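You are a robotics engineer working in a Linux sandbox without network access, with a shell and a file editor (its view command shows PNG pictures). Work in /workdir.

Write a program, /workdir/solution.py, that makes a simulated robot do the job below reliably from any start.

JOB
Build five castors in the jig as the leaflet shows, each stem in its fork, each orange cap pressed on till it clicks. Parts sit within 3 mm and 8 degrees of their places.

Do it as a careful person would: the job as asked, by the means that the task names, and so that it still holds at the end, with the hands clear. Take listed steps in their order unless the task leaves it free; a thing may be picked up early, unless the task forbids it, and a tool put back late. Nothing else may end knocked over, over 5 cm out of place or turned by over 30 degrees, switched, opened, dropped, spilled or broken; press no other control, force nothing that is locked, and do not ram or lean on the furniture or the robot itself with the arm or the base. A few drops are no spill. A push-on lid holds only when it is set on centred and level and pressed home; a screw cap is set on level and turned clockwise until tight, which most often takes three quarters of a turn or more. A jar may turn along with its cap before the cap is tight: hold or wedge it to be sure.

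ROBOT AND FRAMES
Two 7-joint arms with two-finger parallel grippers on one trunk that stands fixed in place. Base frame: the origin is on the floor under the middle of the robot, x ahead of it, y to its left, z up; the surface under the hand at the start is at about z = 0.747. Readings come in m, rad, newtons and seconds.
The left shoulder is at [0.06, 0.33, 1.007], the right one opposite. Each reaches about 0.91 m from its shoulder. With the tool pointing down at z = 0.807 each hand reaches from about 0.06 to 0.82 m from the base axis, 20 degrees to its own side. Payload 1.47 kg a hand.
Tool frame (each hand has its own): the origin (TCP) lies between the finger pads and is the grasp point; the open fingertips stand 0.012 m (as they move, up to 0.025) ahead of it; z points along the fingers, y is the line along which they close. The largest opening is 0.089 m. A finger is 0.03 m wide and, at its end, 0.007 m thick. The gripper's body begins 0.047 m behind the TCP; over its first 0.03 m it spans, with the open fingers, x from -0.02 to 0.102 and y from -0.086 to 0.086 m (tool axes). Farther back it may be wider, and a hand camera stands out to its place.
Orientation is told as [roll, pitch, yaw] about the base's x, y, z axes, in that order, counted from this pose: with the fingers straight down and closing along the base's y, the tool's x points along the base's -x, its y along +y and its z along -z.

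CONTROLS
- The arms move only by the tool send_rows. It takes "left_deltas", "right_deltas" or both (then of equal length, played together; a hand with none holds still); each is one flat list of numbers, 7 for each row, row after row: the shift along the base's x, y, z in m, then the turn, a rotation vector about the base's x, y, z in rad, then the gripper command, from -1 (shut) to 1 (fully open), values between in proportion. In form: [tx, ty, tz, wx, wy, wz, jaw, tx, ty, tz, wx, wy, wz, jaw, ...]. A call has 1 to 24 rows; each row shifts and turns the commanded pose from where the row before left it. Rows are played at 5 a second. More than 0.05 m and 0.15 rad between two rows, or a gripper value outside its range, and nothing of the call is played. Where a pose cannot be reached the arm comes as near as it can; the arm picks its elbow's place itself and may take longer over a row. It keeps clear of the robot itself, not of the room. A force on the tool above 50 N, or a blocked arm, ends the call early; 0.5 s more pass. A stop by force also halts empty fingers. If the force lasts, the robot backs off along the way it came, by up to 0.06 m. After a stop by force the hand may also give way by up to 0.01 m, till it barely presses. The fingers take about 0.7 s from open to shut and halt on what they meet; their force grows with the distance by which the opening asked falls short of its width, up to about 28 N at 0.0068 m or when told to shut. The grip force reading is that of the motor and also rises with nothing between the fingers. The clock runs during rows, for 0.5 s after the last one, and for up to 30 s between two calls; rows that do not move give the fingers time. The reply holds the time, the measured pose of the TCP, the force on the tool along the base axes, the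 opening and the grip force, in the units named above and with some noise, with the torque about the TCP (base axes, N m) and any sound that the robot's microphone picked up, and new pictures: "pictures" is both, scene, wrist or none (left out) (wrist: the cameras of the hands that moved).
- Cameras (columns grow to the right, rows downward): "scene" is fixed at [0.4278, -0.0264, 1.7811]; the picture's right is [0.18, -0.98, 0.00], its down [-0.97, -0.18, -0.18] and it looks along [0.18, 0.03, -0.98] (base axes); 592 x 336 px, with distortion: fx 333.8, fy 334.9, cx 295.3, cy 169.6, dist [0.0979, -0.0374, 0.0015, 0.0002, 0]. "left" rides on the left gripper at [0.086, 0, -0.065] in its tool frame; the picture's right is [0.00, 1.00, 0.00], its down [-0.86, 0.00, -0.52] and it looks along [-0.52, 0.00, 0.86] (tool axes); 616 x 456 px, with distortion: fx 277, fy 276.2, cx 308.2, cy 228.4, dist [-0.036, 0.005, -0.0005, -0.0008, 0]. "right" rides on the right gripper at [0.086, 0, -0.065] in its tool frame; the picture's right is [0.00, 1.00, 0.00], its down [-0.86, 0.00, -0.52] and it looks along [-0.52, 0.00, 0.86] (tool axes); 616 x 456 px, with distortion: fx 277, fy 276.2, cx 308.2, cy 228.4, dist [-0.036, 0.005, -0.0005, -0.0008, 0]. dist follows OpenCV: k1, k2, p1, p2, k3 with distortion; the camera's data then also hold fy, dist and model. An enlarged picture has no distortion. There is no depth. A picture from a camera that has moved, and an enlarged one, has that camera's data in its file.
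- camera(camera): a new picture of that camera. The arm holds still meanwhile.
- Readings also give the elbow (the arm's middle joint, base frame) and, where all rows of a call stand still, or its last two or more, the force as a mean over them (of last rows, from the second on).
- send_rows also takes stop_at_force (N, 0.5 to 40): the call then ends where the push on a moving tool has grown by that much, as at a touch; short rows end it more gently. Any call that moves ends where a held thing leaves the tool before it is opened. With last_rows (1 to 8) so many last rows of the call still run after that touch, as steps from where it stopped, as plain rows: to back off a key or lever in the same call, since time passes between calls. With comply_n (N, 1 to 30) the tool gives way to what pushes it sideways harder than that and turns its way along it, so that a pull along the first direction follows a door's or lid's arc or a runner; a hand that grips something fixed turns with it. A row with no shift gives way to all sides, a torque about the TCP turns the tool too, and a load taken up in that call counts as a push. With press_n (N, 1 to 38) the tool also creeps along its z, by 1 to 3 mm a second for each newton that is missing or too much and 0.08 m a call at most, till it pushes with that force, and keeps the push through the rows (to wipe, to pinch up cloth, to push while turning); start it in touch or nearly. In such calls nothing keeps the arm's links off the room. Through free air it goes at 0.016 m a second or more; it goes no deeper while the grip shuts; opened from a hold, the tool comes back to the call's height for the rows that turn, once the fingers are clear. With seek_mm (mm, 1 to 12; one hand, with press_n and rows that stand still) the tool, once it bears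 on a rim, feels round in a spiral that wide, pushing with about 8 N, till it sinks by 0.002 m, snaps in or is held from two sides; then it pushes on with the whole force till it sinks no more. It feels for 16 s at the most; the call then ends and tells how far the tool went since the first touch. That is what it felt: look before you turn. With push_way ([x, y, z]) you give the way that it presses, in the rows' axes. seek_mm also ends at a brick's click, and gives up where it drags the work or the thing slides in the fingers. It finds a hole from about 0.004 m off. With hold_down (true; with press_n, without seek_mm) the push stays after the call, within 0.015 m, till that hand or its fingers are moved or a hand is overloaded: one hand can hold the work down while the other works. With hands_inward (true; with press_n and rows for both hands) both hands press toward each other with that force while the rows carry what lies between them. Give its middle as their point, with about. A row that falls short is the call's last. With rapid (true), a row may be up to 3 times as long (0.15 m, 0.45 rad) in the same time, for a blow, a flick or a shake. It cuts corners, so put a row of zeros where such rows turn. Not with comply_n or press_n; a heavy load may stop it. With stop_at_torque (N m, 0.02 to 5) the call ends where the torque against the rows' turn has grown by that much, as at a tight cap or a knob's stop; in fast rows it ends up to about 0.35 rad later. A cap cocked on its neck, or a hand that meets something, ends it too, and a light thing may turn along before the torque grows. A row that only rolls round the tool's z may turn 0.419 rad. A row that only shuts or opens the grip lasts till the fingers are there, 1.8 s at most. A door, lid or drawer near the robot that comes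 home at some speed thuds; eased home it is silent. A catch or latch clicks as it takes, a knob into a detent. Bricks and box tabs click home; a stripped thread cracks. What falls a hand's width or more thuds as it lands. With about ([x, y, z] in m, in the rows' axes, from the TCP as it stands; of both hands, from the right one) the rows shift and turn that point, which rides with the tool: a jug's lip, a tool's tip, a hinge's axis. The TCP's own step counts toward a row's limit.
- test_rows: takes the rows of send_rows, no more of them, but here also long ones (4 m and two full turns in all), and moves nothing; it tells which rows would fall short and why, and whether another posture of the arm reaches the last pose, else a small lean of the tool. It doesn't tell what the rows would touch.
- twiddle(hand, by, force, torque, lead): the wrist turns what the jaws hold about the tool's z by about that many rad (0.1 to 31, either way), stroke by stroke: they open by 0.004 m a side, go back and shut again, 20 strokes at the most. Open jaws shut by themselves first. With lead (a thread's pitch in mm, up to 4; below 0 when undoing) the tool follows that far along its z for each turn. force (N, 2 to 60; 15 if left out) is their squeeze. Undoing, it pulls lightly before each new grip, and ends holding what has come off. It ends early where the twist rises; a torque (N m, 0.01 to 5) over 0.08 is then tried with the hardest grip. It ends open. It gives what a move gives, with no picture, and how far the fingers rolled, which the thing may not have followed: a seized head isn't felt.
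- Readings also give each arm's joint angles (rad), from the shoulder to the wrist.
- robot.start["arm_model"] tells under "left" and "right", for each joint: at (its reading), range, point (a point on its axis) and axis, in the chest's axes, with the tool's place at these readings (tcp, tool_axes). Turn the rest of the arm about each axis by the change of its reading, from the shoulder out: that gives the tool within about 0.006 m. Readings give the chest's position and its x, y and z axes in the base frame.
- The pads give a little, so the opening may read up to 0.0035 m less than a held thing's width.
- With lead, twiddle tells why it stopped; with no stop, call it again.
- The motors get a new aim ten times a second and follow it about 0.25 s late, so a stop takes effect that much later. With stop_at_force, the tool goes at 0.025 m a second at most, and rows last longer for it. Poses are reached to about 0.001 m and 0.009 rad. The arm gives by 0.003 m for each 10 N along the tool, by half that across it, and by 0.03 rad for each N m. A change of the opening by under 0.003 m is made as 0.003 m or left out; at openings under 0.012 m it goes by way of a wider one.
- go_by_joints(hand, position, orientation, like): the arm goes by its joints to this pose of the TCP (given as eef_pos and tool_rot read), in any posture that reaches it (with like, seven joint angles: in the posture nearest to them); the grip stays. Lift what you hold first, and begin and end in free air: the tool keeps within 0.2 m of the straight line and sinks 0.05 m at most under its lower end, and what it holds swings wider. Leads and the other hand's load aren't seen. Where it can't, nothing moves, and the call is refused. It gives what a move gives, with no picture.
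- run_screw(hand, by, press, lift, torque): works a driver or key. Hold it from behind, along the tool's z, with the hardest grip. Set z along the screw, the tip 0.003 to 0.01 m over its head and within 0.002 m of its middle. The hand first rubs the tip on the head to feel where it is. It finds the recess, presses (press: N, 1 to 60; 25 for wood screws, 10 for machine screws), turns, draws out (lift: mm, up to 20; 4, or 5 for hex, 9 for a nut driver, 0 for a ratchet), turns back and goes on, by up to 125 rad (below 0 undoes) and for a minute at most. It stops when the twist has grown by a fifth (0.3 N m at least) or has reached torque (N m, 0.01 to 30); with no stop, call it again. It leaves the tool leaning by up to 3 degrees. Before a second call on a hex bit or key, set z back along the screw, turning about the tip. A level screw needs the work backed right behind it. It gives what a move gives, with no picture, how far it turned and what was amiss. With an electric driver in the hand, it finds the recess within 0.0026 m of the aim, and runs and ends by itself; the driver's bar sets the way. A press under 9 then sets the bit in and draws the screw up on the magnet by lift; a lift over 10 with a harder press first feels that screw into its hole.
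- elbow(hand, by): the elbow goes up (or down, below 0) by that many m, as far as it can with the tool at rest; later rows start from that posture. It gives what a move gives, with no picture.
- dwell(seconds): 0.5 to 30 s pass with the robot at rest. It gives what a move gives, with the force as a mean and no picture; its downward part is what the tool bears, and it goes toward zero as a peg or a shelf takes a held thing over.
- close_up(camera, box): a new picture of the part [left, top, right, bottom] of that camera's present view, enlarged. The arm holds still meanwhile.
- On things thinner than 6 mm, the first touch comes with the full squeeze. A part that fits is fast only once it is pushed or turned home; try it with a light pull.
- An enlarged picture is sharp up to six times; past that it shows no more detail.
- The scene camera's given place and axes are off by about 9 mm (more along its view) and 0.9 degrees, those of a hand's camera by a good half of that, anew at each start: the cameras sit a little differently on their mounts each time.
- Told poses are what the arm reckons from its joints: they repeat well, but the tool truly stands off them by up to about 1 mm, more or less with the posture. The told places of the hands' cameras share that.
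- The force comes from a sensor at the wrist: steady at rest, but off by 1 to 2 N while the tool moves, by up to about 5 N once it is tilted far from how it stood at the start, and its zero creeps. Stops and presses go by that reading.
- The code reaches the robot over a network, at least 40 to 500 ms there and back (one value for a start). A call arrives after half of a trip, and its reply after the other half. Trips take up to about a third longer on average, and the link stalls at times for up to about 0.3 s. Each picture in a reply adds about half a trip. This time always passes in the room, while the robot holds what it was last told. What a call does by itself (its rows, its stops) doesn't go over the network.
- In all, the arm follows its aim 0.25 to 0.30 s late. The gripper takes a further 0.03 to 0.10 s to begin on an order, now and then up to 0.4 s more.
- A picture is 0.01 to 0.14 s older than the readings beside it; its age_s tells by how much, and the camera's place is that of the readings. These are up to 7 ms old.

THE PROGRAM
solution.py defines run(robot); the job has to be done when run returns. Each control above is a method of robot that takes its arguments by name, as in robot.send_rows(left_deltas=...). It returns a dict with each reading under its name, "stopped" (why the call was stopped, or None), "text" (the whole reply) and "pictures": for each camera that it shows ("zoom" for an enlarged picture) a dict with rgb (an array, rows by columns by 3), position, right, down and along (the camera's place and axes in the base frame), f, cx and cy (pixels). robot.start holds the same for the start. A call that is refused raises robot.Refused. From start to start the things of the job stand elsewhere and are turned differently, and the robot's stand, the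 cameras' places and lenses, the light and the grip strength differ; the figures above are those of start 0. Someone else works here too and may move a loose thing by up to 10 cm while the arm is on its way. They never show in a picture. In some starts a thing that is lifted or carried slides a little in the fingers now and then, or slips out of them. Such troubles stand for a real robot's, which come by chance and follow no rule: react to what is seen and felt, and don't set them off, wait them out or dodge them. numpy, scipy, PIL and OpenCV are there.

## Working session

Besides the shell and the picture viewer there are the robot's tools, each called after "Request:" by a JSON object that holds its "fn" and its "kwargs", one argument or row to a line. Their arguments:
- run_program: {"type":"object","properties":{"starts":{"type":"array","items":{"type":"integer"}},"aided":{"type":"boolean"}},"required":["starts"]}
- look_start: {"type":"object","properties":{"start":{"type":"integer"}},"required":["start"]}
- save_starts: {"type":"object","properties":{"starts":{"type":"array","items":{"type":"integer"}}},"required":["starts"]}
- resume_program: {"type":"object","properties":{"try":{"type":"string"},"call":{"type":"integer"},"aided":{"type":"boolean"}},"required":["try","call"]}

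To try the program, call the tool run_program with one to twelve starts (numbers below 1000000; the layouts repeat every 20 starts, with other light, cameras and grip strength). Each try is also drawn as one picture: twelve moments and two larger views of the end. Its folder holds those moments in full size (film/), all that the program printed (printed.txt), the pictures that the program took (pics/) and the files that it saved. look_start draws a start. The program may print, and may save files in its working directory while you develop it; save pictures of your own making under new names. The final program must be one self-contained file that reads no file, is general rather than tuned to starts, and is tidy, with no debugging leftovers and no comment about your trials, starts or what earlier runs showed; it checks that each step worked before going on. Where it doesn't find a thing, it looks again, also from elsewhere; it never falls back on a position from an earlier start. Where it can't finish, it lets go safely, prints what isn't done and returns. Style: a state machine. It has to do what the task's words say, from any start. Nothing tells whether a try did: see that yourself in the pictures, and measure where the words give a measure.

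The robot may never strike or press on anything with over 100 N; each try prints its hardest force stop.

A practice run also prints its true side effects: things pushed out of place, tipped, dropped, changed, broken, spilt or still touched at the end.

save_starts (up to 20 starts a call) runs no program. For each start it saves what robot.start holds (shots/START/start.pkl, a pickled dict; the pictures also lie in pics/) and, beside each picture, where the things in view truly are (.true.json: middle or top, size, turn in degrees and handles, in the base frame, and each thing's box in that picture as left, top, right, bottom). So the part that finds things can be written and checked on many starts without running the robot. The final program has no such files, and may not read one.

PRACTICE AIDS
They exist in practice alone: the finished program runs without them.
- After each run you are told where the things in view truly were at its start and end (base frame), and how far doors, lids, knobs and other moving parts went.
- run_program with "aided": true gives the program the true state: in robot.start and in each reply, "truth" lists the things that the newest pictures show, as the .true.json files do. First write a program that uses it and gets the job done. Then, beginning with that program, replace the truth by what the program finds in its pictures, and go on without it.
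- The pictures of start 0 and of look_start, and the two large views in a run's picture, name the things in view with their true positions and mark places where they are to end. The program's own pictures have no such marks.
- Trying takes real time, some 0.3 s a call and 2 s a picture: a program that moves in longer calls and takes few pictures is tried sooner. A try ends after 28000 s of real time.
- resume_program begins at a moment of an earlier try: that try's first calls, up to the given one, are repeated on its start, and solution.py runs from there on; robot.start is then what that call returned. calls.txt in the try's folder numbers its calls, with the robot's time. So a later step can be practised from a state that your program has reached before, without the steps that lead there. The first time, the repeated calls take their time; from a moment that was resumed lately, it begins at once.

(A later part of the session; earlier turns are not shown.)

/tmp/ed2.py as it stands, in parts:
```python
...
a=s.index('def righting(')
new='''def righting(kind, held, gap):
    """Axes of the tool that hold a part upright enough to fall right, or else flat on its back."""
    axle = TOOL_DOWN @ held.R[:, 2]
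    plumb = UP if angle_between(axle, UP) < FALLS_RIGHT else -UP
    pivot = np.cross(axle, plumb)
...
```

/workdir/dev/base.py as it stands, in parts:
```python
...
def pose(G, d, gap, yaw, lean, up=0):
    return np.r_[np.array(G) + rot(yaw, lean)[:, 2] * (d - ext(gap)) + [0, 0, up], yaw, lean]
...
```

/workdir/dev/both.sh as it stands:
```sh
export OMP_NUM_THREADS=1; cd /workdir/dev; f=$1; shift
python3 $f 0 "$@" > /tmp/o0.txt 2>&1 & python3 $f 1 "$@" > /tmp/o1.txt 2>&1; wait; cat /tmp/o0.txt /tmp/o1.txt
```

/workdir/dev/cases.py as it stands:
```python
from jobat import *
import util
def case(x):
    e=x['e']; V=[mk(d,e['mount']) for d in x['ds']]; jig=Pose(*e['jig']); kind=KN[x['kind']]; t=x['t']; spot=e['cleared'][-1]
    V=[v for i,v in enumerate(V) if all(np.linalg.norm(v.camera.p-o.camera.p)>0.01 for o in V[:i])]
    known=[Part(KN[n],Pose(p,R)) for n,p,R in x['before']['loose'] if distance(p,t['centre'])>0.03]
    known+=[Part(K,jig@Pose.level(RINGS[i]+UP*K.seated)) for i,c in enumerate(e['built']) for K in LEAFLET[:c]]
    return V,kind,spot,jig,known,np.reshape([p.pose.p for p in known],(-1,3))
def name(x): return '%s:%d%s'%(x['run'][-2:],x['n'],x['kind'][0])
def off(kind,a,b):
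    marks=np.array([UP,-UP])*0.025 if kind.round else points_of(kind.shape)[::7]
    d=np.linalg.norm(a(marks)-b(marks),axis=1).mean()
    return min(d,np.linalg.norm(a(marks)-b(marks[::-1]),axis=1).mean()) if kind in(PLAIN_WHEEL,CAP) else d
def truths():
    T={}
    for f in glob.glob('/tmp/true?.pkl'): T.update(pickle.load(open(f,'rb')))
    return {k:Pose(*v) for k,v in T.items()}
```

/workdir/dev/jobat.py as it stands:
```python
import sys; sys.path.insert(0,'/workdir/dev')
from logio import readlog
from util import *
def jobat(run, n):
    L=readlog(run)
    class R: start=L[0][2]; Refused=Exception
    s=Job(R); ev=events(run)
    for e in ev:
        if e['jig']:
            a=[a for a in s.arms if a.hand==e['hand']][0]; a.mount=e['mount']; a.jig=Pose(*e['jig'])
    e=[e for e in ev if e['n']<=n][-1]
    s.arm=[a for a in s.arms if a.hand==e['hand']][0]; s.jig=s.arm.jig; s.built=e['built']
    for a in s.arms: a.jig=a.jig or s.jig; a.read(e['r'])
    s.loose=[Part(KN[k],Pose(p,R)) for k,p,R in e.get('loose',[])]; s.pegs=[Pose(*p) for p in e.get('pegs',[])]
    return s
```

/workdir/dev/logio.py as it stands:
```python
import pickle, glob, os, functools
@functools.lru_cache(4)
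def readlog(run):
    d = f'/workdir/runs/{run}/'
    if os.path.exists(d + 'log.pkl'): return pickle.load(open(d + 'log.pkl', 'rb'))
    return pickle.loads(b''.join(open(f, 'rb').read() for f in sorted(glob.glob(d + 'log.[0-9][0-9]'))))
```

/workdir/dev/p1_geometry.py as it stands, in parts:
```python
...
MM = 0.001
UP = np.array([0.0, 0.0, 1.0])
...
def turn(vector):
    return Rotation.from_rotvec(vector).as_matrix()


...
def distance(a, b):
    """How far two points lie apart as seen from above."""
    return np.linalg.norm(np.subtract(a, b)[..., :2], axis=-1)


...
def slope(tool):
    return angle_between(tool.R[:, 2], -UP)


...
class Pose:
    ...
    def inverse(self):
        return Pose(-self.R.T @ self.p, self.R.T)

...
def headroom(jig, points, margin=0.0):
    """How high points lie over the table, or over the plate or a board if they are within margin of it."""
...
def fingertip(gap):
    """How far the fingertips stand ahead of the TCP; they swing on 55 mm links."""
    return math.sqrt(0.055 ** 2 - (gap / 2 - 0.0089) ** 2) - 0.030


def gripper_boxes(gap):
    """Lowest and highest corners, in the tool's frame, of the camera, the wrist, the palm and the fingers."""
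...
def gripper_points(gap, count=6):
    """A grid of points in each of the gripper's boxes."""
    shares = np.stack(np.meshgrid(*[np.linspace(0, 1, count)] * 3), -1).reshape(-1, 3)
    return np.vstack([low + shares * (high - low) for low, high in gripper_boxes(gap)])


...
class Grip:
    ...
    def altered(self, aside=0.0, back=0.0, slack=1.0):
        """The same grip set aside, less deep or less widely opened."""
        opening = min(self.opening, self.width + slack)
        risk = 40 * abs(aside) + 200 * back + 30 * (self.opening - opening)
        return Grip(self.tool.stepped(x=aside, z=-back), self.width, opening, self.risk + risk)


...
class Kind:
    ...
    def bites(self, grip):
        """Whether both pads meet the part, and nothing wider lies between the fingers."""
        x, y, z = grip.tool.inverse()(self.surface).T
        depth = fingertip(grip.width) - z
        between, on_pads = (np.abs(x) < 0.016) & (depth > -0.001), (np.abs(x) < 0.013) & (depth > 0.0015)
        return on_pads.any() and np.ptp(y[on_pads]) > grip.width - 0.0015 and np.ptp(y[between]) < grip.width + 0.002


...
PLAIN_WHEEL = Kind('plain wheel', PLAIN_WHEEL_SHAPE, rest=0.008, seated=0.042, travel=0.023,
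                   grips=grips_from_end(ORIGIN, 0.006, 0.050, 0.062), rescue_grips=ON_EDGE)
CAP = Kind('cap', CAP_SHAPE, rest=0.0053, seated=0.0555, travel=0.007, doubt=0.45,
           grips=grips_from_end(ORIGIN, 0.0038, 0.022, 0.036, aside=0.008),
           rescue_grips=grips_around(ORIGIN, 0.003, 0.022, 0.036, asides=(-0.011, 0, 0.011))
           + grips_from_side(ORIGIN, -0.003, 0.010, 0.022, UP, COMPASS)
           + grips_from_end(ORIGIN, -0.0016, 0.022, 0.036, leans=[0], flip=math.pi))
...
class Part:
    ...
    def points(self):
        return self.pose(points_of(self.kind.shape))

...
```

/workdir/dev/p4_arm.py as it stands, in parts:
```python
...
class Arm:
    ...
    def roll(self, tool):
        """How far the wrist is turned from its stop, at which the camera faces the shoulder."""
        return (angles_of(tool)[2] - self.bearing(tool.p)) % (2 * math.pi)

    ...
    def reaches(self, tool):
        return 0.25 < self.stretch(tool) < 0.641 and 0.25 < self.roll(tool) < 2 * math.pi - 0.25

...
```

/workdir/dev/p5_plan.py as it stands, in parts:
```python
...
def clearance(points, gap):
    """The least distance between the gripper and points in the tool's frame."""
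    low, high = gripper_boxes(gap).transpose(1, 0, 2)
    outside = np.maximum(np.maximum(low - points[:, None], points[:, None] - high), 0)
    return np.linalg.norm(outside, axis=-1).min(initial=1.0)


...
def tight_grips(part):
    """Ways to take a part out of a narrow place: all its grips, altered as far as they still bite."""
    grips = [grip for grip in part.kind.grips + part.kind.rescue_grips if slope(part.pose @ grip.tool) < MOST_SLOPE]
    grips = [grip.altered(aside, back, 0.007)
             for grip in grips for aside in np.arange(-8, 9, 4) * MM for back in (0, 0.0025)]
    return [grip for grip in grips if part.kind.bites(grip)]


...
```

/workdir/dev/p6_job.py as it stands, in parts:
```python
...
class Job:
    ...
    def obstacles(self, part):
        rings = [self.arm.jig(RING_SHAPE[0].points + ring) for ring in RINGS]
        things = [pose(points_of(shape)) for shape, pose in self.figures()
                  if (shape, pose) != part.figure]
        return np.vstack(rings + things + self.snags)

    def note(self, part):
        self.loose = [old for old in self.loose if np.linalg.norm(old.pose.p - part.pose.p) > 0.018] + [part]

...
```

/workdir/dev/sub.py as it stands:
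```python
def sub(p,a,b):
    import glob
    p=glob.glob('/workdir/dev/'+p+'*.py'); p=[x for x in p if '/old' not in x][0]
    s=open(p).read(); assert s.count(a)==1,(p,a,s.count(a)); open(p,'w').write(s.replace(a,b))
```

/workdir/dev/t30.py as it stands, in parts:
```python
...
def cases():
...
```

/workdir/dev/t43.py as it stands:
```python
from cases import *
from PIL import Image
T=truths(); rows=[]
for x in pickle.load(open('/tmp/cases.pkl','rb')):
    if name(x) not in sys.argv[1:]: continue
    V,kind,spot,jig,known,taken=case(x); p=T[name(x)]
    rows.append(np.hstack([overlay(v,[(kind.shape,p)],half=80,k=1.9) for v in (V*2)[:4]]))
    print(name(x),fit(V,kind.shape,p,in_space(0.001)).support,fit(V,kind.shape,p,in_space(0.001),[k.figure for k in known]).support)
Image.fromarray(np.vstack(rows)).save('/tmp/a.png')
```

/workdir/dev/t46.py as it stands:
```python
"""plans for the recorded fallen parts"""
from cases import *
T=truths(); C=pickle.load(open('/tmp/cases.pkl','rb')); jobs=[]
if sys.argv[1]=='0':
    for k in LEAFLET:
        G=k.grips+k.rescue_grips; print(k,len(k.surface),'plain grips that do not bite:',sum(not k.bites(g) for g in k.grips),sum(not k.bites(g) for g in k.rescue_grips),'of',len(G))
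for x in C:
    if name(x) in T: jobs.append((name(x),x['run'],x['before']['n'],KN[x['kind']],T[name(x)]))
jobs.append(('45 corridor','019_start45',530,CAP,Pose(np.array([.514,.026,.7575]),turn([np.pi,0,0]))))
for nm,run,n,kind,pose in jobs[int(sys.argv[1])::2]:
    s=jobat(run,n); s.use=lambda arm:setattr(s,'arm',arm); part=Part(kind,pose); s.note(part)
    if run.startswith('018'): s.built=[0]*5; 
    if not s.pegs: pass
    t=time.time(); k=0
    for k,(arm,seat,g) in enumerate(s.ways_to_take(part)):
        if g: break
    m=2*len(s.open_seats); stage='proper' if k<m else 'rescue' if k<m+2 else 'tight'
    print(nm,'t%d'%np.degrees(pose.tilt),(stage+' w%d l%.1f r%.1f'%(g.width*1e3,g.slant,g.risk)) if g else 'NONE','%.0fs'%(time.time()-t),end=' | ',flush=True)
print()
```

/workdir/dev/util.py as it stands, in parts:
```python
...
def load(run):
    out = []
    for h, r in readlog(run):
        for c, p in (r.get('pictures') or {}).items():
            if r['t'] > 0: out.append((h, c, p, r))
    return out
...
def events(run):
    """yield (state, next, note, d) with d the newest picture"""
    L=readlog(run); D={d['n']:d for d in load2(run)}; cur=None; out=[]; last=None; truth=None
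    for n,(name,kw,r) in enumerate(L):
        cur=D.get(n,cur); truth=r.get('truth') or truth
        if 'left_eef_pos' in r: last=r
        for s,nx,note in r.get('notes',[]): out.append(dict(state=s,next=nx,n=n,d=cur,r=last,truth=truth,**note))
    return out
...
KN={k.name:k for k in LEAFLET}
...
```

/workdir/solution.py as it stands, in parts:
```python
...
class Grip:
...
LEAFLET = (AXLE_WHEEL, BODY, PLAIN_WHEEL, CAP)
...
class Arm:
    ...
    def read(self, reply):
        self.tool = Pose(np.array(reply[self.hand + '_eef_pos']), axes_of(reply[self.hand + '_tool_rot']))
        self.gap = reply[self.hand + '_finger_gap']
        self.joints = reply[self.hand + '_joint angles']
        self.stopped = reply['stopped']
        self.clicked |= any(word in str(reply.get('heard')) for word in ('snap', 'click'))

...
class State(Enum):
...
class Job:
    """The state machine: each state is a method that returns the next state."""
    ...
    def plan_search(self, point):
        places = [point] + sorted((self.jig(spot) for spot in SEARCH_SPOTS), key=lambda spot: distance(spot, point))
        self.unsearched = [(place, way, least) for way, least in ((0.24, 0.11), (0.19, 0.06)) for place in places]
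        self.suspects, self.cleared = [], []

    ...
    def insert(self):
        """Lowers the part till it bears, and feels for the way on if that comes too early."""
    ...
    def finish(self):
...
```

```bash
cd /workdir && time sh dev/both.sh t46.py; cat dev/e10.py dev/e9.py; cat dev/xb.sh dev/build.sh dev/short.sh
```

```text
axle wheel 2078 plain grips that do not bite: 0 0 of 2168
body 3542 plain grips that do not bite: 0 0 of 1512
plain wheel 1758 plain grips that do not bite: 0 0 of 1208
cap 633 plain grips that do not bite: 0 0 of 2600
38:239b t43 proper w51 l0.3 r0.0 0s | 38:276b t172 rescue w51 l3.0 r0.0 2s | 39:60c t90 tight w10 l1.6 r0.5 1s | 39:258a t90 rescue w50 l2.1 r0.0 0s | 39:292b t13 proper w51 l0.0 r0.8 0s | 39:384b t164 rescue w11 l3.0 r0.0 1s | 40:122a t117 rescue w50 l2.1 r0.0 1s | 40:360b t164 rescue w11 l2.9 r0.0 1s | 42:116c t179 rescue w22 l3.1 r0.0 4s | 42:320b t11 proper w51 l0.1 r0.0 0s | 42:436p t0 proper w50 l0.0 r0.0 0s | 43:166a t24 proper w8 l0.0 r0.0 2s | 43:234b t30 proper w51 l0.5 r0.8 0s | 44:192b t37 proper w51 l0.4 r0.0 0s | 46:418b t12 rescue w51 l0.3 r0.0 2s | 47:320b t15 proper w51 l0.0 r0.8 0s | 47:374b t15 proper w51 l0.2 r0.0 0s | 47:429b t15 proper w51 l0.0 r0.8 0s | 48:166a t116 rescue w16 l1.6 r0.0 0s | 45:137a t117 rescue w50 l2.3 r0.0 2s | 45:825p t60 NONE 10s | 46:265b t166 rescue w11 l2.9 r0.0 2s | 50:464c t88 rescue w22 l1.3 r0.0 0s | 51:181a t14 proper w8 l0.2 r0.0 2s | 
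38:262b t171 rescue w51 l3.0 r0.0 2s | 38:312b t153 rescue w11 l2.7 r0.0 1s | 39:180a t30 proper w8 l0.0 r0.0 2s | 39:268b t76 rescue w11 l1.0 r0.0 0s | 39:344b t123 rescue w11 l2.2 r0.0 2s | 40:87a t12 proper w8 l0.0 r0.0 2s | 40:318b t160 rescue w11 l2.8 r0.0 2s | 42:60c t180 rescue w22 l3.1 r0.0 3s | 42:153c t179 rescue w22 l3.1 r0.0 4s | 42:412p t13 proper w50 l0.0 r0.0 3s | 43:75c t125 tight w22 l1.8 r0.9 1s | 43:190a t30 proper w8 l0.0 r0.0 4s | 43:321b t164 rescue w11 l2.6 r0.0 1s | 46:214b t15 rescue w51 l0.3 r0.0 3s | 47:294b t15 proper w51 l0.0 r0.8 0s | 47:347b t15 proper w51 l0.0 r0.8 0s | 47:402b t15 proper w51 l0.0 r0.8 0s | 47:455b t38 proper w51 l0.3 r0.8 0s | 48:322b t28 proper w51 l0.5 r0.8 0s | 45:418p t59 NONE 9s | 46:154a t10 proper w8 l0.0 r0.0 1s | 46:329b t14 proper w51 l0.0 r0.8 0s | 51:65a t117 rescue w50 l2.1 r0.0 3s | 45 corridor t180 tight w22 l3.1 r0.4 2s | 
def run(robot):
    s = Job(robot); rnd = seeded(robot)
    drops = set(rnd.choice(20, DROPS, replace=False).tolist()); print('drops at', drops)
    carry = s.carry
    def dropping():
        k = sum(s.built)
        if k in drops and s.arm.holds(s.hold):
            drops.discard(k); sabotage(s, s.jig(RINGS[s.seat]), rnd, 0.15)
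        return carry()
    s.carry = dropping
    s.run(); print('END t%d' % PROXY.log[-1][2].get('t', 0), s.built, s.setbacks)
def until(s, state, stop):
    while state is not State.DONE and not stop(state):
        state = getattr(s, state.name.lower())()
    return state
def run(robot):
    s = Job(robot); rnd = seeded(robot)
    until(s, State.PREPARE, lambda st: st is State.CHOOSE)
    E = {}
    Job.wanted = property(lambda s: E['kind']); Job.open_seats = property(lambda s: list(range(E['n'])))
    Job.seat_of = lambda s, part: None
    plan_search = Job.plan_search
    def short(s, point): plan_search(s, point); s.unsearched = s.unsearched[:4]
    Job.plan_search = short
    for kind in KINDS:
        E['kind'] = kind; print('====', kind.name)
        for drop in range(DROPS + 1):
            s.setbacks = 0
            if drop == 0 or state is not State.CARRY:
                mine = sorted([p for p in s.loose if p.kind is kind and p.pose.tilt < 0.01 and not s.on_jig(p.pose.p)], key=lambda p: p.pose.p[0])
                E['n'] = min(5, sum(p.kind is kind for p in s.loose))
                if drop == DROPS or not mine or not s.plan(mine[0]): break
                state = until(s, State.APPROACH, lambda st: st in (State.CARRY, State.CHOOSE))
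                if state is not State.CARRY: continue
            if drop == DROPS:
                FREE_SPOTS[:] = FREE_SPOTS[1:] + FREE_SPOTS[:1]
                s.put_down(); s.suspects = []; s.note(Part(kind, Pose.level(s.unsearched[0][0]))); break
            others = list(s.loose)
            goal = s.jig(RINGS[rnd.integers(5)]) if rnd.random() < 0.6 else s.jig([rnd.uniform(-0.1, 0.2), s.arm.side * 0.2, 0])
            sabotage(s, goal, rnd); state = s.carry()
            while state is State.CHOOSE and s.setbacks < 5:
                new = [p for p in s.loose if p.kind is kind and all(np.linalg.norm(p.pose.p - o.pose.p) > 0.012 for o in others)]
                if not new:
                    if not s.suspects and not s.unsearched: break
                    s.inspect() if s.suspects else s.search(); continue
                if not s.plan(new[0]): print('  no plan', _pp(new[0])); break
                state = until(s, State.APPROACH, lambda st: st in (State.CARRY, State.CHOOSE))
            print('  =>', 'RECOVERED' if state is State.CARRY else 'FAILED', *_line, 't%d' % PROXY.log[-1][2].get('t', 0))
    s.finish()
cd /workdir
(cat dev/p[0-9]_*.py dev/trace.py; echo "$2"; cat dev/$1 dev/harness.py) > solution.py
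python3 -c "exec(open('solution.py').read())"
cd /workdir
if [ "$1" = final ]; then cat dev/p[0-9]_*.py > solution.py; else cat dev/p[0-9]_*.py dev/trace.py dev/harness.py > solution.py; fi
python3 -c "exec(open('solution.py').read())"
# short.sh run-folder [lines]: the log without the lines of parts that went in plainly
grep -v "^#[0-9]* [LR][a-z][0-9] \(l[0-9.]* \)\?s[0-9.]* \(sl[0-9.]* \[[-0-9 ]*\] \)\?sh[-0-9.>]* \(v[0-9.]*\|click\)\( F[0-9]* True\)\?$" /workdir/runs/$1/out.txt | grep -v "went since the first touch\|search #[0-9]* [0-9]*$" | sed 's/; the commanded pose is now the measured one//; s/approached as far as the arm can: //' | cut -c1-150 | head -${2:-40}
real	0m50.318s
user	1m21.489s
sys	0m4.212s
```

```bash
cd /workdir/dev && grep -c "facing_roll" p4_arm.py p5_plan.py && OMP_NUM_THREADS=1 python3 t43.py 45:418p && cat > t51.py <<'EOF'
from cases import *
T=truths(); x=[x for x in pickle.load(open('/tmp/cases.pkl','rb')) if name(x)=='45:418p'][0]
s=jobat(x['run'],x['before']['n']); part=Part(PLAIN_WHEEL,T[name(x)]); s.note(part); arm=s.arms[1]
print('built',s.built,'in jig',(s.jig.inverse()(part.pose.p)*1e3).round(),'axis',(s.jig.R.T@part.pose.R[:,2]).round(2))
obs=s.obstacles(part); out=[]
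for g in part.kind.grips+part.kind.rescue_grips+tight_grips(part):
    tool=part.pose@g.tool
    if slope(tool)>1.0: continue
    near=obs[distance(obs,tool.p)<0.13]
    out.append((clearance(tool.inverse()(near),g.opening),clearance(tool.inverse()(np.vstack([near,near-0.012*UP])),g.opening),slope(tool),headroom(arm.jig,tool(gripper_points(g.opening)),0.002).min(),g.width,g.opening,g.slant,any(a.reaches(tool) for a in s.arms)))
out=np.array(out); print(len(out)); print(out[np.argsort(-out[:,0])[:12]]); print(np.unique(out[:,4],return_counts=True))
EOF
OMP_NUM_THREADS=1 python3 t51.py
```

```text
p4_arm.py:2
p5_plan.py:1
45:418p 0.9347545219638244 0.8077614085519224
built [3, 2, 2, 3, 2] in jig [-0. 27. 25.] axis [0.82 0.28 0.5 ]
1496
[[ 0.      0.      0.9953 -0.0175  0.05    0.062   0.08    0.    ]
 [ 0.      0.      0.9871 -0.0129  0.05    0.062   0.08    0.    ]
 [ 0.      0.      0.98   -0.0073  0.05    0.062   0.08    0.    ]
 [ 0.      0.      0.9739 -0.0047  0.05    0.062   0.08    0.    ]
 [ 0.      0.      0.969  -0.0015  0.05    0.062   0.08    0.    ]
 [ 0.      0.      0.9655  0.0021  0.05    0.062   0.08    0.    ]
 [ 0.      0.      0.9633  0.0061  0.05    0.062   0.08    0.    ]
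 [ 0.      0.      0.9626  0.0103  0.05    0.062   0.08    0.    ]
 [ 0.      0.      0.9633  0.0062  0.05    0.062   0.08    0.    ]
 [ 0.      0.      0.9654  0.0022  0.05    0.062   0.08    0.    ]
 [ 0.      0.      0.9689 -0.0014  0.05    0.062   0.08    0.    ]
 [ 0.      0.      0.9737 -0.0045  0.05    0.062   0.08    0.    ]]
(array([0.016, 0.05 ]), array([  96, 1400]))
```

View /tmp/a.png

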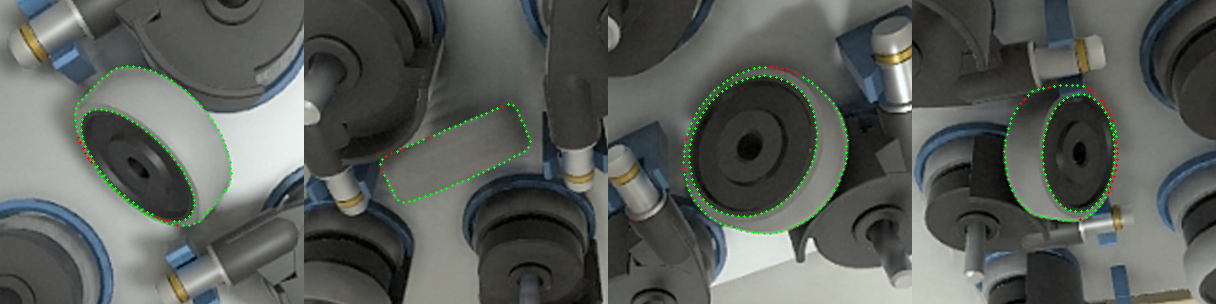

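```bash
cd /workdir/dev && cat > t51.py <<'EOF'
from cases import *
T=truths(); x=[x for x in pickle.load(open('/tmp/cases.pkl','rb')) if name(x)=='45:418p'][0]
s=jobat(x['run'],x['before']['n']); part=Part(PLAIN_WHEEL,T[name(x)]); s.note(part); arm=s.arms[1]
obs=s.obstacles(part); out=[]; t=time.time()
G=[g for g in part.kind.grips+part.kind.rescue_grips if slope(part.pose@g.tool)<0.9]
print(len(G))
for g0 in G:
  for aside in np.arange(-32,33,4)*MM:
    for back in (-0.012,-0.006,0,0.0025,0.007,0.012):
        g=g0.altered(aside,back,0.007)
        tool=part.pose@g.tool
        near=obs[distance(obs,tool.p)<0.13]
        c=clearance(tool.inverse()(near),g.opening)
        if c>0 and part.kind.bites(g):
            out.append((c*1e3,1e3*clearance(tool.inverse()(np.vstack([near,near-0.012*UP])),g.opening),slope(tool),1e3*headroom(arm.jig,tool(gripper_points(g.opening)),0.002).min(),g.width*1e3,aside*1e3,back*1e3,g.slant,any(a.reaches(tool) for a in s.arms)))
out=np.array(out); print(len(out),time.time()-t); print(out[np.argsort(-out[:,1])[:14]].round(2)); o=out[(out[:,2]<0.7)&(out[:,1]>0.5)]; print(o[np.argsort(abs(o[:,5]))[:14]].round(2))
EOF
OMP_NUM_THREADS=1 python3 t51.py
```

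```text
250
17 62.0185272693634
[[  1.01   1.01   0.74  17.59  16.   -12.    12.     1.57   1.  ]
 [  1.01   1.01   0.74  17.59  16.    12.    12.     1.57   1.  ]
 [  0.6    0.6    0.6   22.78  16.    20.    12.     1.57   1.  ]
 [  0.6    0.6    0.6   22.78  16.   -20.    12.     1.57   1.  ]
 [  0.54   0.54   0.22  29.03  50.     8.    12.     0.82   1.  ]
 [  0.54   0.54   0.22  29.03  50.    -8.    12.     0.82   1.  ]
 [  0.52   0.52   0.6   18.64  16.    20.     7.     1.57   1.  ]
 [  0.52   0.52   0.6   18.64  16.   -20.     7.     1.57   1.  ]
 [  0.34   0.34   0.88  27.74  50.    16.     7.     0.16   0.  ]
 [  0.33   0.33   0.53  20.41  16.   -28.     0.     1.57   1.  ]
 [  0.33   0.33   0.53  26.45  16.    28.     7.     1.57   1.  ]
 [  0.33   0.33   0.53  20.41  16.    28.     0.     1.57   1.  ]
 [  0.33   0.33   0.53  26.45  16.   -28.     7.     1.57   1.  ]
 [  0.33   0.33   0.53  22.57  16.   -28.     2.5    1.57   1.  ]]
[[  0.54   0.54   0.22  29.03  50.     8.    12.     0.82   1.  ]
 [  0.54   0.54   0.22  29.03  50.    -8.    12.     0.82   1.  ]
 [  0.52   0.52   0.6   18.64  16.    20.     7.     1.57   1.  ]
 [  0.6    0.6    0.6   22.78  16.    20.    12.     1.57   1.  ]
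 [  0.52   0.52   0.6   18.64  16.   -20.     7.     1.57   1.  ]
 [  0.6    0.6    0.6   22.78  16.   -20.    12.     1.57   1.  ]]
```

```bash
cd /workdir/dev && cat > /tmp/ed.py <<'EOF'
from sub import sub
sub('p5_', '''    """The least distance between the gripper and points in the tool's frame."""
    low, high = gripper_boxes(gap).transpose(1, 0, 2)
    outside = np.maximum(np.maximum(low - points[:, None], points[:, None] - high), 0)
    return np.linalg.norm(outside, axis=-1).min(initial=1.0)


def effort(arm, tool, gap, obstacles):
    """How awkward a pose is for the arm; infinite if it is out of reach or too tight."""''',
'''    """The least distance between the gripper and points in the tool's frame; below zero if they overlap."""
    low, high = gripper_boxes(gap).transpose(1, 0, 2)
    beyond = np.maximum(low - points[:, None], points[:, None] - high)
    return (np.linalg.norm(np.maximum(beyond, 0), axis=-1) + np.minimum(beyond.max(-1), 0)).min(initial=1.0)


def effort(arm, tool, gap, obstacles, least_room=ROOM):
    """How awkward a pose is for the arm; infinite if it is out of reach or too tight."""''')
sub('p5_', '''    if room < 0.0005:
        return math.inf
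    return slope(tool) + 0.1 * abs(arm.roll(tool) - 0.5) + 100 * max(0.008 - room, 0)
''', '''    if room < least_room:
        return math.inf
    return slope(tool) + 0.1 * abs(arm.roll(tool) - 0.5) + 100 * max(0.008 - room, 0) + 800 * max(ROOM - room, 0)


def taking_effort(arm, part, grip, obstacles):
    return effort(arm, part.pose @ grip.tool, grip.opening, obstacles, grip.least_room) + grip.risk
''')
sub('p5_', "(effort(arm, part.pose @ grip.tool, grip.opening, obstacles) + grip.risk, grip)", "(taking_effort(arm, part, grip, obstacles), grip)")
sub('p5_', '''    grips = [grip.altered(aside, back, 0.007)
             for grip in grips for aside in np.arange(-8, 9, 4) * MM for back in (0, 0.0025)]
''', '''    grips = [grip.altered(aside * MM, back * MM, slack=0.007, least_room=-0.002)
             for grip in grips for aside in (0, 4, -4, 8, -8, 14, -14, 21, -21) for back in (0, 2.5, 7, 12)]
''')
sub('p6_', "effort(arm, part.pose @ self.hold.tool, self.hold.opening, self.obstacles(part)) < math.inf", "taking_effort(arm, part, self.hold, self.obstacles(part)) < math.inf")
sub('p1_', '''    risk: float = 0.0

''', '''    risk: float = 0.0
    least_room: float = ROOM

''')
sub('p1_', "def altered(self, aside=0.0, back=0.0, slack=1.0):", "def altered(self, aside=0.0, back=0.0, slack=1.0, least_room=ROOM):")
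sub('p1_', '''"""The same grip set aside, less deep or less widely opened."""''', '''"""The same grip set aside, less deep, less widely opened or closer to other things."""''')
sub('p1_', "self.width, opening, self.risk + risk)", "self.width, opening, self.risk + risk, least_room)")
sub('p1_', "LEANS = (0,", "ROOM = 0.0005  # between the gripper's boxes, which are drawn amply, and other things\nLEANS = (0,")
EOF
PYTHONPATH=. python3 /tmp/ed.py; cat > t51.py <<'EOF'
from cases import *
T=truths(); C=pickle.load(open('/tmp/cases.pkl','rb')); jobs=[(name(x),x['run'],x['before']['n'],KN[x['kind']],T[name(x)]) for x in C if name(x) in ('45:418p','39:60c','43:75c')]
jobs.append(('45 corridor','019_start45',530,CAP,Pose(np.array([.514,.026,.7575]),turn([np.pi,0,0]))))
for nm,run,n,kind,pose in jobs[int(sys.argv[1])::2]:
    s=jobat(run,n); part=Part(kind,pose); s.note(part); obs=s.obstacles(part); t=time.time(); G=tight_grips(part); t1=time.time()-t
    arm=min(s.arms,key=lambda a:distance(a.shoulder,pose.p)); E=np.array([taking_effort(arm,part,g,obs) for g in G])
    print(nm,len(G),(E<99).sum(),'%.0fs %.0fs'%(t1,time.time()-t))
    for k in np.argsort(E)[:5]:
        g=G[k]; tool=pose@g.tool; c=tool.inverse()(pose.p)*1e3
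        print('   E%.2f w%d risk %.2f slope %.2f room %.1f x %.0f depth %.1f'%(E[k],g.width*1e3,g.risk,slope(tool),1e3*clearance(tool.inverse()(obs),g.opening),c[0],fingertip(g.width)*1e3-c[2]))
EOF
sh both.sh t51.py
```

```text
39:60c 3838 35 0s 2s
   E1.26 w10 risk 0.47 slope 0.02 room 2.9 x -8 depth -3.0
   E1.36 w10 risk 0.71 slope 0.02 room 4.3 x -14 depth -3.0
   E1.64 w10 risk 0.99 slope 0.02 room 4.3 x -21 depth -3.0
   E1.69 w10 risk 0.71 slope 0.23 room 3.3 x -14 depth -3.0
   E1.76 w10 risk 0.97 slope 0.02 room 2.9 x -8 depth -5.5
45:418p 2586 63 0s 21s
   E3.52 w50 risk 1.21 slope 0.54 room -0.6 x -14 depth -3.0
   E3.80 w50 risk 0.71 slope 0.54 room -1.4 x -14 depth -0.5
   E3.88 w50 risk 0.71 slope 0.55 room -1.5 x -14 depth -0.5
   E3.94 w50 risk 2.93 slope 0.22 room 0.5 x -8 depth -5.0
   E3.96 w50 risk 0.71 slope 0.63 room -1.5 x -14 depth 0.5
43:75c 4000 54 0s 3s
   E1.85 w22 risk 0.87 slope 0.37 room 4.5 x 15 depth 0.5
   E2.16 w22 risk 0.87 slope 0.37 room 4.5 x -15 depth 0.5
   E2.17 w22 risk 1.27 slope 0.37 room 3.5 x 14 depth 0.5
   E2.24 w22 risk 1.61 slope 0.12 room 5.1 x 11 depth -4.0
   E2.48 w22 risk 1.77 slope 0.12 room 2.9 x 7 depth -4.0
45 corridor 336 14 0s 3s
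   E1.20 w22 risk 0.37 slope 0.00 room 1.2 x -4 depth -1.6
   E1.21 w22 risk 0.37 slope 0.00 room 1.3 x -4 depth -1.6
   E1.52 w22 risk 0.37 slope 0.00 room 1.2 x 4 depth -1.6
   E1.52 w22 risk 0.37 slope 0.00 room 1.3 x 4 depth -1.6
   E1.89 w22 risk 0.53 slope 0.00 room -0.0 x -8 depth -1.6
```

```bash
cd /workdir/dev && cat rb2.py; cat e8.py; cat trace.py harness.py; sed -n '410,420p' ../runs/020_start45/calls.txt | cut -c1-150; sed -n '274,282p' ../runs/020_start46/calls.txt | cut -c1-150; sh short.sh 020_start45 14; sh short.sh 020_start46 16
```

```text
"""rb2.py calibration_run built 'code' [file]: solution.py with the mounts of that run"""
import sys, glob, numpy as np
sys.path.insert(0,'/workdir/dev')
from logio import readlog
L = readlog(sys.argv[1]); arms = {}; last = None
for n, (_, _, r) in enumerate(L):
    for s, nx, note in r.get('notes', []):
        if note['jig']: arms[note['hand']] = (note['mount'], note['jig'])
        if s == 'calibrate': last = note
def lit(x):
    if isinstance(x, np.ndarray): return 'np.array(%r)' % x.tolist()
    if isinstance(x, (list, tuple)): return '[' + ','.join(map(lit, x)) + ']'
    if isinstance(x, dict): return '{' + ','.join('%r:%s' % (k, lit(v)) for k, v in x.items()) + '}'
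    return repr(x)
src = ''.join(open(f).read() for f in sorted(glob.glob('/workdir/dev/p[0-9]_*.py'))) + open('/workdir/dev/trace.py').read()
src += f'''
_A = {lit(arms)}
_N = {lit(last)}
KN = {{k.name: k for k in LEAFLET}}
def restore(robot, hand, built):
    s = Job(robot)
    for a in s.arms: a.mount, a.jig = _A[a.hand][0], Pose(*_A[a.hand][1])
    s.arm = [a for a in s.arms if a.hand == hand][0]; s.jig = s.arm.jig; s.built = list(built)
    loose = sorted([Part(KN[k], Pose(p, R)) for k, p, R in _N['loose']], key=lambda p: p.pose.p[0])
    for i, k in enumerate(LEAFLET):
        mine = [p for p in loose if p.kind is k]; used = sum(b > i for b in built)
        s.loose += mine[used:]
        if k is BODY: s.pegs = [p.pose for p in mine[:used]]
    s.plan_search(s.arm.tool.p)
    return s
def until(s, state, stop):
    while state is not State.DONE and not stop(state):
        state = getattr(s, state.name.lower())()
    return state
''' + open('/workdir/dev/' + sys.argv[2]).read()
open('/workdir/solution.py', 'w').write(src + open('/workdir/dev/harness.py').read())
exec(open('/workdir/solution.py').read())

def run(robot):
    s = restore(robot, 'right', [1, 1, 2, 1, 1]); s.pegs.append(s.loose.pop([p.kind for p in s.loose].index(BODY)).pose)
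    spot = np.array([0.595, -0.086, 0.77])
    s.search()
    for way in (0.2, 0.16):
        for roll, lean in ((1.6, -0.25), (0.4, -0.25), (0.4, 0.2), (1.6, 0.2), (2.8, 0.1), (4.0, 0.1), (5.2, 0.1)):
            t = s.arm.viewpoint(spot * [1, 1, 0] + UP * s.jig.p[2], roll, lean, way)
            if s.arm.reaches(t): s.travel(t); s.arm.look()
_T = {'z': []}
def _keep(name):
    f = globals()[name]
    def g(*a, **k):
        _T[name] = f(*a, **k); return _T[name]
    globals()[name] = g
for _n in ('examine', 'locate', 'settle', 'track'): _keep(_n)
_send = Arm.send
def _tsend(arm, rows, **o):
    out = _send(arm, rows, **o); _T['z'].append((o, arm.tool.p[2])); return out
Arm.send = _tsend
def _wrapstate(name):
    f = getattr(Job, name)
    def g(s):
        _T['z'] = []; _T['held'] = s.held; _T['part'] = s.part; _T['built'] = list(s.built)
        out = f(s); n = len(PROXY.log) - 1
        try:
            PROXY.log[-1][2].setdefault('notes', []).append((name, out.name, dict(kind=s.part and s.part.kind.name, seat=s.seat, hand=s.arm.hand, built=list(s.built),
                pose=s.part and (s.part.pose.p, s.part.pose.R), held=s.held and (s.held.p, s.held.R), mount=s.arm.mount, jig=s.arm.jig and (s.arm.jig.p, s.arm.jig.R),
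                loose=[(p.kind.name, p.pose.p, p.pose.R) for p in s.loose], pegs=[(p.p, p.R) for p in s.pegs], cleared=list(s.cleared),
                wanted=min(s.built) < 4 and s.wanted.name, hold=s.hold and (s.hold.tool.p, s.hold.tool.R, s.hold.width, s.hold.opening))))
            _say(s, name, out, n)
        except Exception as e: print('trace', name, repr(e))
        return out
    setattr(Job, name, g)
_line = []
def _odd():
    for e in PROXY.log[::-1]:
        if e[2].get('truth'): return ' '.join('%s%s t%d' % (t['name'][:7], np.round(np.array(t['centre']) * 1e3).astype(int), t['tilt']) for t in e[2]['truth'] if t['tilt'] > 3)
def _pp(p): return '%s%s t%d s%.2f' % (p.kind.name[0], np.round(p.pose.p * 1e3).astype(int), np.degrees(p.pose.tilt), p.support)
def _count(s): return ''.join(str(sum(p.kind is k for p in s.loose)) for k in LEAFLET)
def _say(s, name, out, n):
    if name == 'calibrate' and out is State.CHOOSE:
        print('jig', *[(a.hand[0], np.round(a.jig.p * 1e3, 1).tolist()) for a in s.arms], _count(s))
    if name == 'search': print('  search #%d' % n, _count(s), *[np.round(p[:2] * 1e3).astype(int) for p in s.suspects])
    if name == 'inspect': print('  inspect #%d' % n, np.round(s.cleared[-1][:2] * 1e3).astype(int), _pp(max(_T['locate'], key=lambda p: p.support)) if _T['locate'] else '-', '|', _odd(), s.built if s.built != _T['built'] else '')
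    if name == 'approach':
        _line[:] = ['#%d %s%s%d' % (n, s.arm.hand[0].upper(), s.part.kind.name[0], s.seat)] + ['l%.2f' % s.hold.slant] * (s.hold.slant > 0.01) + ['w%d' % (s.hold.width * 1e3)] * (s.hold not in s.part.kind.grips) + ['r%.1f' % s.hold.risk] * bool(s.hold.risk) + ['s%.2f' % _T['examine'].support]
        if s.part.pose.tilt > 0.01 or abs(s.part.pose.p[2] - s.level - s.part.kind.rest) > 1e-4: _line.append('t%d z%.1f' % (np.degrees(s.part.pose.tilt), 1e3 * (s.part.pose.p[2] - s.level - s.part.kind.rest)))
        if out is not State.GRIP: print('  ', *_line, out.name)
    if name == 'grip' and out is State.CHOOSE: print('  ', *_line, 'grip failed #%d' % n)
    if name == 'hand_over': print('  ', *_line, 'hand over #%d' % n, out.name)
    if name == 'carry' and out is State.INSERT and s.held is not _T['held']:
        _line.append('sl%.2f %s' % (s.first_sight.support, np.round(_T['held'].twist_to(s.held) * 1e3).astype(int)))
    if name == 'insert':
        zs = [(o, z) for o, z in _T['z'] if o]; k = max(i for i, (o, z) in enumerate(zs) if 'stop_at_force' in o)
        _line.append('sh' + '>'.join('%.1f' % ((z - s.place.p[2]) * 1e3) for o, z in zs[k:]))
        if out is not State.RELEASE: print('  ', *_line, out.name, '#%d' % n)
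    if name == 'press': print(*_line, 'F%d %s' % (_T['z'][-1][0].get('stop_at_force', 0), s.arm.clicked))
    if name == 'release':
        _line.append('click' if s.part.kind is CAP and s.arm.clicked else 'v%.2f' % _T['settle'].support)
        if out is not State.PRESS: print(*_line)
for _s in State:
    if hasattr(Job, _s.name.lower()): _wrapstate(_s.name.lower())
def sabotage(s, target, rnd, tilt=0.35):
    arm = s.arm
    share = rnd.uniform(0.1, 1)
    there = Pose(arm.tool.p + share * (target - arm.tool.p) * [1, 1, 0], turn(heading(rnd.uniform(0, 6.28)) * rnd.uniform(0, tilt)) @ arm.tool.R)
    there = s.above(arm.drawn_in(there)); arm.move(s.above(arm.tool), there)
    arm.opening = s.hold.opening + 0.012; step = (target - arm.tool.p) * [1, 1, 0]; step *= 0.015 / (np.linalg.norm(step) + 1e-6)
    arm.send([np.r_[step, 0, 0, 0]] * 2 + [STILL] * 2); arm.set_fingers(0)
    print('DROP', s.part.kind.name, '#%d' % (len(PROXY.log) - 1), np.round(arm.tool.p * 1e3).astype(int))
def seeded(robot): return np.random.default_rng(int(np.asarray(robot.start['pictures']['scene']['rgb']).sum()) % 100000)


# ---- development harness (not part of the solution) ----
import pickle as _pickle, time as _time
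np.set_printoptions(precision=4, suppress=True, linewidth=200)
class _Proxy:
    def __init__(s, robot):
        s._r, s.start, s.Refused, s.log = robot, robot.start, robot.Refused, []
        s.log.append(('start', {}, robot.start))
    def __getattr__(s, name):
        def call(**kw):
            try:
                r = getattr(s._r, name)(**kw)
            except s.Refused as e:
                s.log.append((name, kw, {'refused': str(e)})); print('   REFUSED', name, str(e)[:200]); raise
            keep = dict(r); keep['pictures'] = {c: {k: (cv2.imencode('.png', np.asarray(v))[1] if k == 'rgb' else v) for k, v in p.items()} for c, p in (r.get('pictures') or {}).items()}
            s.log.append((name, kw, keep))
            ex = [l for l in r['text'].split('\n') if not l.startswith(('left_', 'right_', 'chest', 't:')) and 'allow' not in l and 'as much as was asked' not in l and 'stops so far' not in l]
            ex = [l for l in ex if l != 'heard: snap']
            if ex and name not in ('camera', 'close_up'): print('   #%d t%s %s' % (len(s.log) - 1, r.get('t'), ' | '.join(ex)[:170]))
            return r
        return call
_run = run
def run(robot):
    global PROXY
    PROXY = _Proxy(robot)
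    import contextlib, traceback
    with open('out.txt', 'w', buffering=1) as f, contextlib.redirect_stdout(f):
        try:
            _run(PROXY)
        except Exception:
            print(traceback.format_exc()); raise
        finally:
            blob = _pickle.dumps(PROXY.log)
            for k in range(0, len(blob), 30_000_000): open('log.%02d' % (k // 30_000_000), 'wb').write(blob[k:k + 30_000_000])
410 803.0 s send_rows
411 803.1 s camera
412 806.4 s send_rows
413 806.5 s camera
414 812.0 s send_rows
415 813.4 s send_rows
416 813.5 s camera
417 817.8 s send_rows
418 817.9 s camera
419 834.4 s send_rows
420 836.8 s send_rows
274 496.4 s send_rows
275 496.5 s close_up
276 497.9 s send_rows
277 500.4 s send_rows
278 501.6 s send_rows
279 504.3 s go_by_joints
280 509.9 s go_by_joints
281 510.0 s camera
282 511.8 s send_rows
drops at {0, 12}
jig ('r', [547.4, -20.1, 752.8]) ('l', [546.7, -19.8, 752.2]) 5455
DROP axle wheel #53 [ 505 -104  880]
axle wheel: it slipped out of the fingers
  search #56 4455 [509 -24] [ 645 -172] [ 505 -105]
  inspect #65 [509 -24] a[505 -20 760] t0 s0.87 |  [0, 1, 0, 0, 0]
   #125 t218.7 stopped in row 8 (left hand): the held thing left the tool
axle wheel: it slipped out of the fingers
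  search #128 1455 [730  62] [610  23]
  inspect #137 [730  62] a[735  59 765] t117 s0.86 | axle wh[751  49 756] t118 
   #142 La4 l2.32 w50 s0.89 t117 z9.0 hand over #170 CARRY
#142 La4 l2.32 w50 s0.89 t117 z9.0 sh-1.3 v0.92
  search #205 0555 [ 490 -232] [ 568 -232] [ 648 -232]
DROP plain wheel #364 [495 -40 850]
drops at {8, 4}
jig ('r', [547.1, -19.4, 752.3]) ('l', [547.2, -19.5, 752.8]) 5555
DROP axle wheel #142 [602  96 884]
axle wheel: it slipped out of the fingers
  search #145 0555 [638 110]
  inspect #154 [638 110] a[639 109 760] t10 s0.88 | axle wh[639 112 780] t10 
#159 La2 s0.88 t10 z2.6 sh-1.2 v0.89
DROP body #253 [ 695 -155  858]
body: it slipped out of the fingers
  search #256 0155 [ 616 -172] [642   0] [534 -90] [ 854 -196]
  inspect #265 [ 616 -172] b[ 622 -180  758] t166 s0.74 | castor [ 604 -172  763] t166 
   REFUSED go_by_joints it found no way there; nothing moved
   #296 t530.7 left hand out of reach, row 9 (row 9: joint 5, 6 at its end (1 is at the shoulder); short by 0.004 m and 0.052 rad)
   #297 t531.5 left hand out of reach, row 1 (row 1: joint 5, 6 at its end (1 is at the shoulder); short by 0.01 m and 0.105 rad)
   #298 t532.3 left hand out of reach, row 1 (row 1: joint 5, 6 at its end (1 is at the shoulder); short by 0.009 m and 0.105 rad)
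   #269 Rb3 l2.87 w11 s0.72 t166 z-9.1 hand over #298 CARRY
```

```bash
cd /workdir/dev && cat > rb3.py <<'EOF'
"""rb3.py run call file ['code']: solution.py that restores the state which that run had at the call"""
import sys, glob, numpy as np
sys.path.insert(0,'/workdir/dev')
from logio import readlog
L = readlog(sys.argv[1]); arms = {}; last = None
for n, (_, _, r) in enumerate(L[:int(sys.argv[2]) + 1]):
    for s, nx, note in r.get('notes', []):
        if note['jig']: arms[note['hand']] = (note['mount'], note['jig'])
        last = note; at = (n, s, nx)
print(at, last['built'], last['kind'], last['hand'])
def lit(x):
    if isinstance(x, np.ndarray): return 'np.array(%r)' % x.tolist()
    if isinstance(x, (list, tuple)): return '[' + ','.join(map(lit, x)) + ']'
    if isinstance(x, dict): return '{' + ','.join('%r:%s' % (k, lit(v)) for k, v in x.items()) + '}'
    return repr(x.item() if isinstance(x, np.generic) else x)
src = ''.join(open(f).read() for f in sorted(glob.glob('/workdir/dev/p[0-9]_*.py'))) + open('/workdir/dev/trace.py').read()
src += f'''
_A = {lit(arms)}
_N = {lit(last)}
KN = {{k.name: k for k in LEAFLET}}
def restore(robot):
    s = Job(robot)
    for a in s.arms: a.mount, a.jig = _A[a.hand][0], Pose(*_A[a.hand][1])
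    s.arm = [a for a in s.arms if a.hand == _N['hand']][0]; s.jig = s.arm.jig; s.built = list(_N['built'])
    s.loose = [Part(KN[k], Pose(p, R)) for k, p, R in _N['loose']]; s.pegs = [Pose(*p) for p in _N['pegs']]
    s.plan_search(s.arm.tool.p); s.seat = _N['seat']
    if _N['kind']: s.part = Part(KN[_N['kind']], Pose(*_N['pose']))
    if _N['hold']: s.hold = Grip(Pose(*_N['hold'][:2]), *_N['hold'][2:])
    if _N['held']:
        s.held = Pose(*_N['held']); s.arm.opening = 0; s.first_sight = Part(s.part.kind, s.held, 0.8)
    return s
def until(s, state, stop):
    while state is not State.DONE and not stop(state):
        state = getattr(s, state.name.lower())()
    return state
''' + (sys.argv[4] if len(sys.argv) > 4 else '') + '\n' + open('/workdir/dev/' + sys.argv[3]).read()
open('/workdir/solution.py', 'w').write(src + open('/workdir/dev/harness.py').read())
exec(open('/workdir/solution.py').read())
EOF
cat > e11.py <<'EOF'
def run(robot):
    s = restore(robot); before = sum(s.built); state = START(s)
    until(s, state, lambda st: sum(s.built) > before + MORE or s.setbacks > 6)
    s.finish()
EOF
python3 - <<'EOF'
from util import *
for run,a,b in (('020_start45',360,420),('020_start46',265,300)):
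    print([(e['n'],e['state'],e['next'],e['cleared'][-1:]) for e in events(run) if a<=e['n']<=b])
EOF
```

```text
[(361, 'grip', 'CARRY', []), (365, 'carry', 'CHOOSE', []), (365, 'choose', 'SEARCH', []), (367, 'search', 'CHOOSE', []), (367, 'choose', 'INSPECT', []), (376, 'inspect', 'CHOOSE', [array([0.5229, 0.0401, 0.7662])]), (376, 'choose', 'INSPECT', [array([0.5229, 0.0401, 0.7662])]), (386, 'inspect', 'CHOOSE', [array([ 0.5429, -0.0219,  0.7662])]), (386, 'choose', 'INSPECT', [array([ 0.5429, -0.0219,  0.7662])]), (396, 'inspect', 'CHOOSE', [array([ 0.5789, -0.0519,  0.7662])]), (396, 'choose', 'INSPECT', [array([ 0.5789, -0.0519,  0.7662])]), (406, 'inspect', 'CHOOSE', [array([ 0.5047, -0.0198,  0.7522])]), (406, 'choose', 'SEARCH', [array([ 0.5047, -0.0198,  0.7522])]), (409, 'search', 'CHOOSE', [array([ 0.5047, -0.0198,  0.7522])]), (409, 'choose', 'INSPECT', [array([ 0.5047, -0.0198,  0.7522])]), (418, 'inspect', 'CHOOSE', [array([0.5447, 0.0402, 0.7662])]), (418, 'choose', 'INSPECT', [array([0.5447, 0.0402, 0.7662])])]
[(265, 'inspect', 'CHOOSE', [array([ 0.6164, -0.1724,  0.7663])]), (265, 'choose', 'APPROACH', [array([ 0.6164, -0.1724,  0.7663])]), (269, 'approach', 'GRIP', [array([ 0.6164, -0.1724,  0.7663])]), (276, 'grip', 'HAND_OVER', [array([ 0.6164, -0.1724,  0.7663])]), (298, 'hand_over', 'CARRY', [array([ 0.6164, -0.1724,  0.7663])])]
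```

```bash
cd /workdir/dev && python3 rb3.py 020_start45 365 e11.py 'MORE = 0; START = lambda s: State.CHOOSE'
```

```text
(365, 'choose', 'SEARCH') [3, 2, 2, 3, 2] plain wheel left
```

Request:
{"fn": "resume_program", "kwargs": {
  "try": "020_start45",
  "call": 365,
  "aided": true
}}

```text
start 45: the program ran to its end; ended at 896 s after 75 calls; force stops 0; side effects: none; picture: runs/021_start45/film.png
truly, at the start (base frame, m): axle wheel middle [0.496, 0.162, 0.777], turned -103.0 degrees; castor body middle [0.496, -0.218, 0.767], turned -180.0 degrees; plain wheel middle [0.488, 0.25, 0.756], turned -88.0 degrees; axle wheel middle [0.579, 0.17, 0.777], turned -112.0 degrees; castor body middle [0.576, -0.218, 0.767], turned -180.0 degrees; plain wheel middle [0.586, 0.254, 0.756], turned -91.0 degrees; axle wheel middle [0.654, 0.167, 0.777], turned -86.0 degrees; castor body middle [0.656, -0.218, 0.767], turned -180.0 degrees; plain wheel middle [0.655, 0.243, 0.756], turned -90.0 degrees; axle wheel middle [0.736, 0.157, 0.777], turned -90.0 degrees; castor body middle [0.736, -0.218, 0.767], turned -180.0 degrees; plain wheel middle [0.74, 0.243, 0.756], turned -97.0 degrees; axle wheel middle [0.807, 0.169, 0.777], turned -84.0 degrees; castor body middle [0.816, -0.218, 0.767], turned -180.0 degrees; plain wheel middle [0.815, 0.243, 0.756], turned -90.0 degrees; axle cap middle [0.528, -0.291, 0.753], turned -108.0 degrees
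truly, at the end (base frame, m): axle wheel middle [0.505, -0.02, 0.781], turned -106.0 degrees; castor body middle [0.524, 0.066, 0.777], turned -90.0 degrees; plain wheel middle [0.506, -0.105, 0.794], turned -79.0 degrees; axle wheel middle [0.506, -0.105, 0.781], turned -135.0 degrees; castor body middle [0.631, 0.025, 0.777], turned -90.0 degrees; plain wheel middle [0.61, -0.061, 0.794], turned -92.0 degrees; axle wheel middle [0.61, -0.062, 0.781], turned -107.0 degrees; castor body middle [0.525, -0.019, 0.777], turned -90.0 degrees; plain wheel middle [0.504, 0.065, 0.794], turned 146.0 degrees; axle wheel middle [0.61, 0.023, 0.781], turned 109.0 degrees; castor body middle [0.631, -0.061, 0.777], turned -91.0 degrees; plain wheel middle [0.74, 0.243, 0.756], turned -97.0 degrees; axle wheel middle [0.504, 0.065, 0.781], turned -97.0 degrees; castor body middle [0.526, -0.103, 0.777], turned -89.0 degrees; plain wheel middle [0.815, 0.243, 0.756], turned -90.0 degrees; axle cap middle [0.528, -0.291, 0.753], turned -108.0 degrees
```

```bash
cd /workdir/dev && cut -c1-170 ../runs/021_start45/out.txt | head -30; python3 rb3.py 020_start46 276 e11.py 'MORE = 0; START = lambda s: State.HAND_OVER'
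```

```text
  search #2 0025 [523  40] [543 -22] [505 -20]
  inspect #11 [523  40] p[546   7 777] t59 s0.94 | plain w[547   7 777] t60 
plain wheel: something is in the way
   #16 Lp1 l0.50 w50 r0.7 s0.94 t59 z21.1 grip failed #17
  inspect #26 [546   7] p[546   7 777] t59 s0.93 | plain w[547   7 777] t60 
   #31 Lp1 l1.57 w16 r1.3 s0.96 t60 z20.9 hand over #37 PUT_DOWN
plain wheel: laid down, to be taken anew
  inspect #52 [376 -59] p[374 -61 748] t0 s0.82 |  
#58 Rp2 s0.89 t0 z-8.0 sh-0.1 v0.87
Not done: castor 1 lacks its cap
Not done: castor 2 lacks its plain wheel, cap
Not done: castor 3 lacks its cap
Not done: castor 4 lacks its cap
Not done: castor 5 lacks its plain wheel, cap
(276, 'grip', 'HAND_OVER') [1, 2, 2, 1, 2] body right
```

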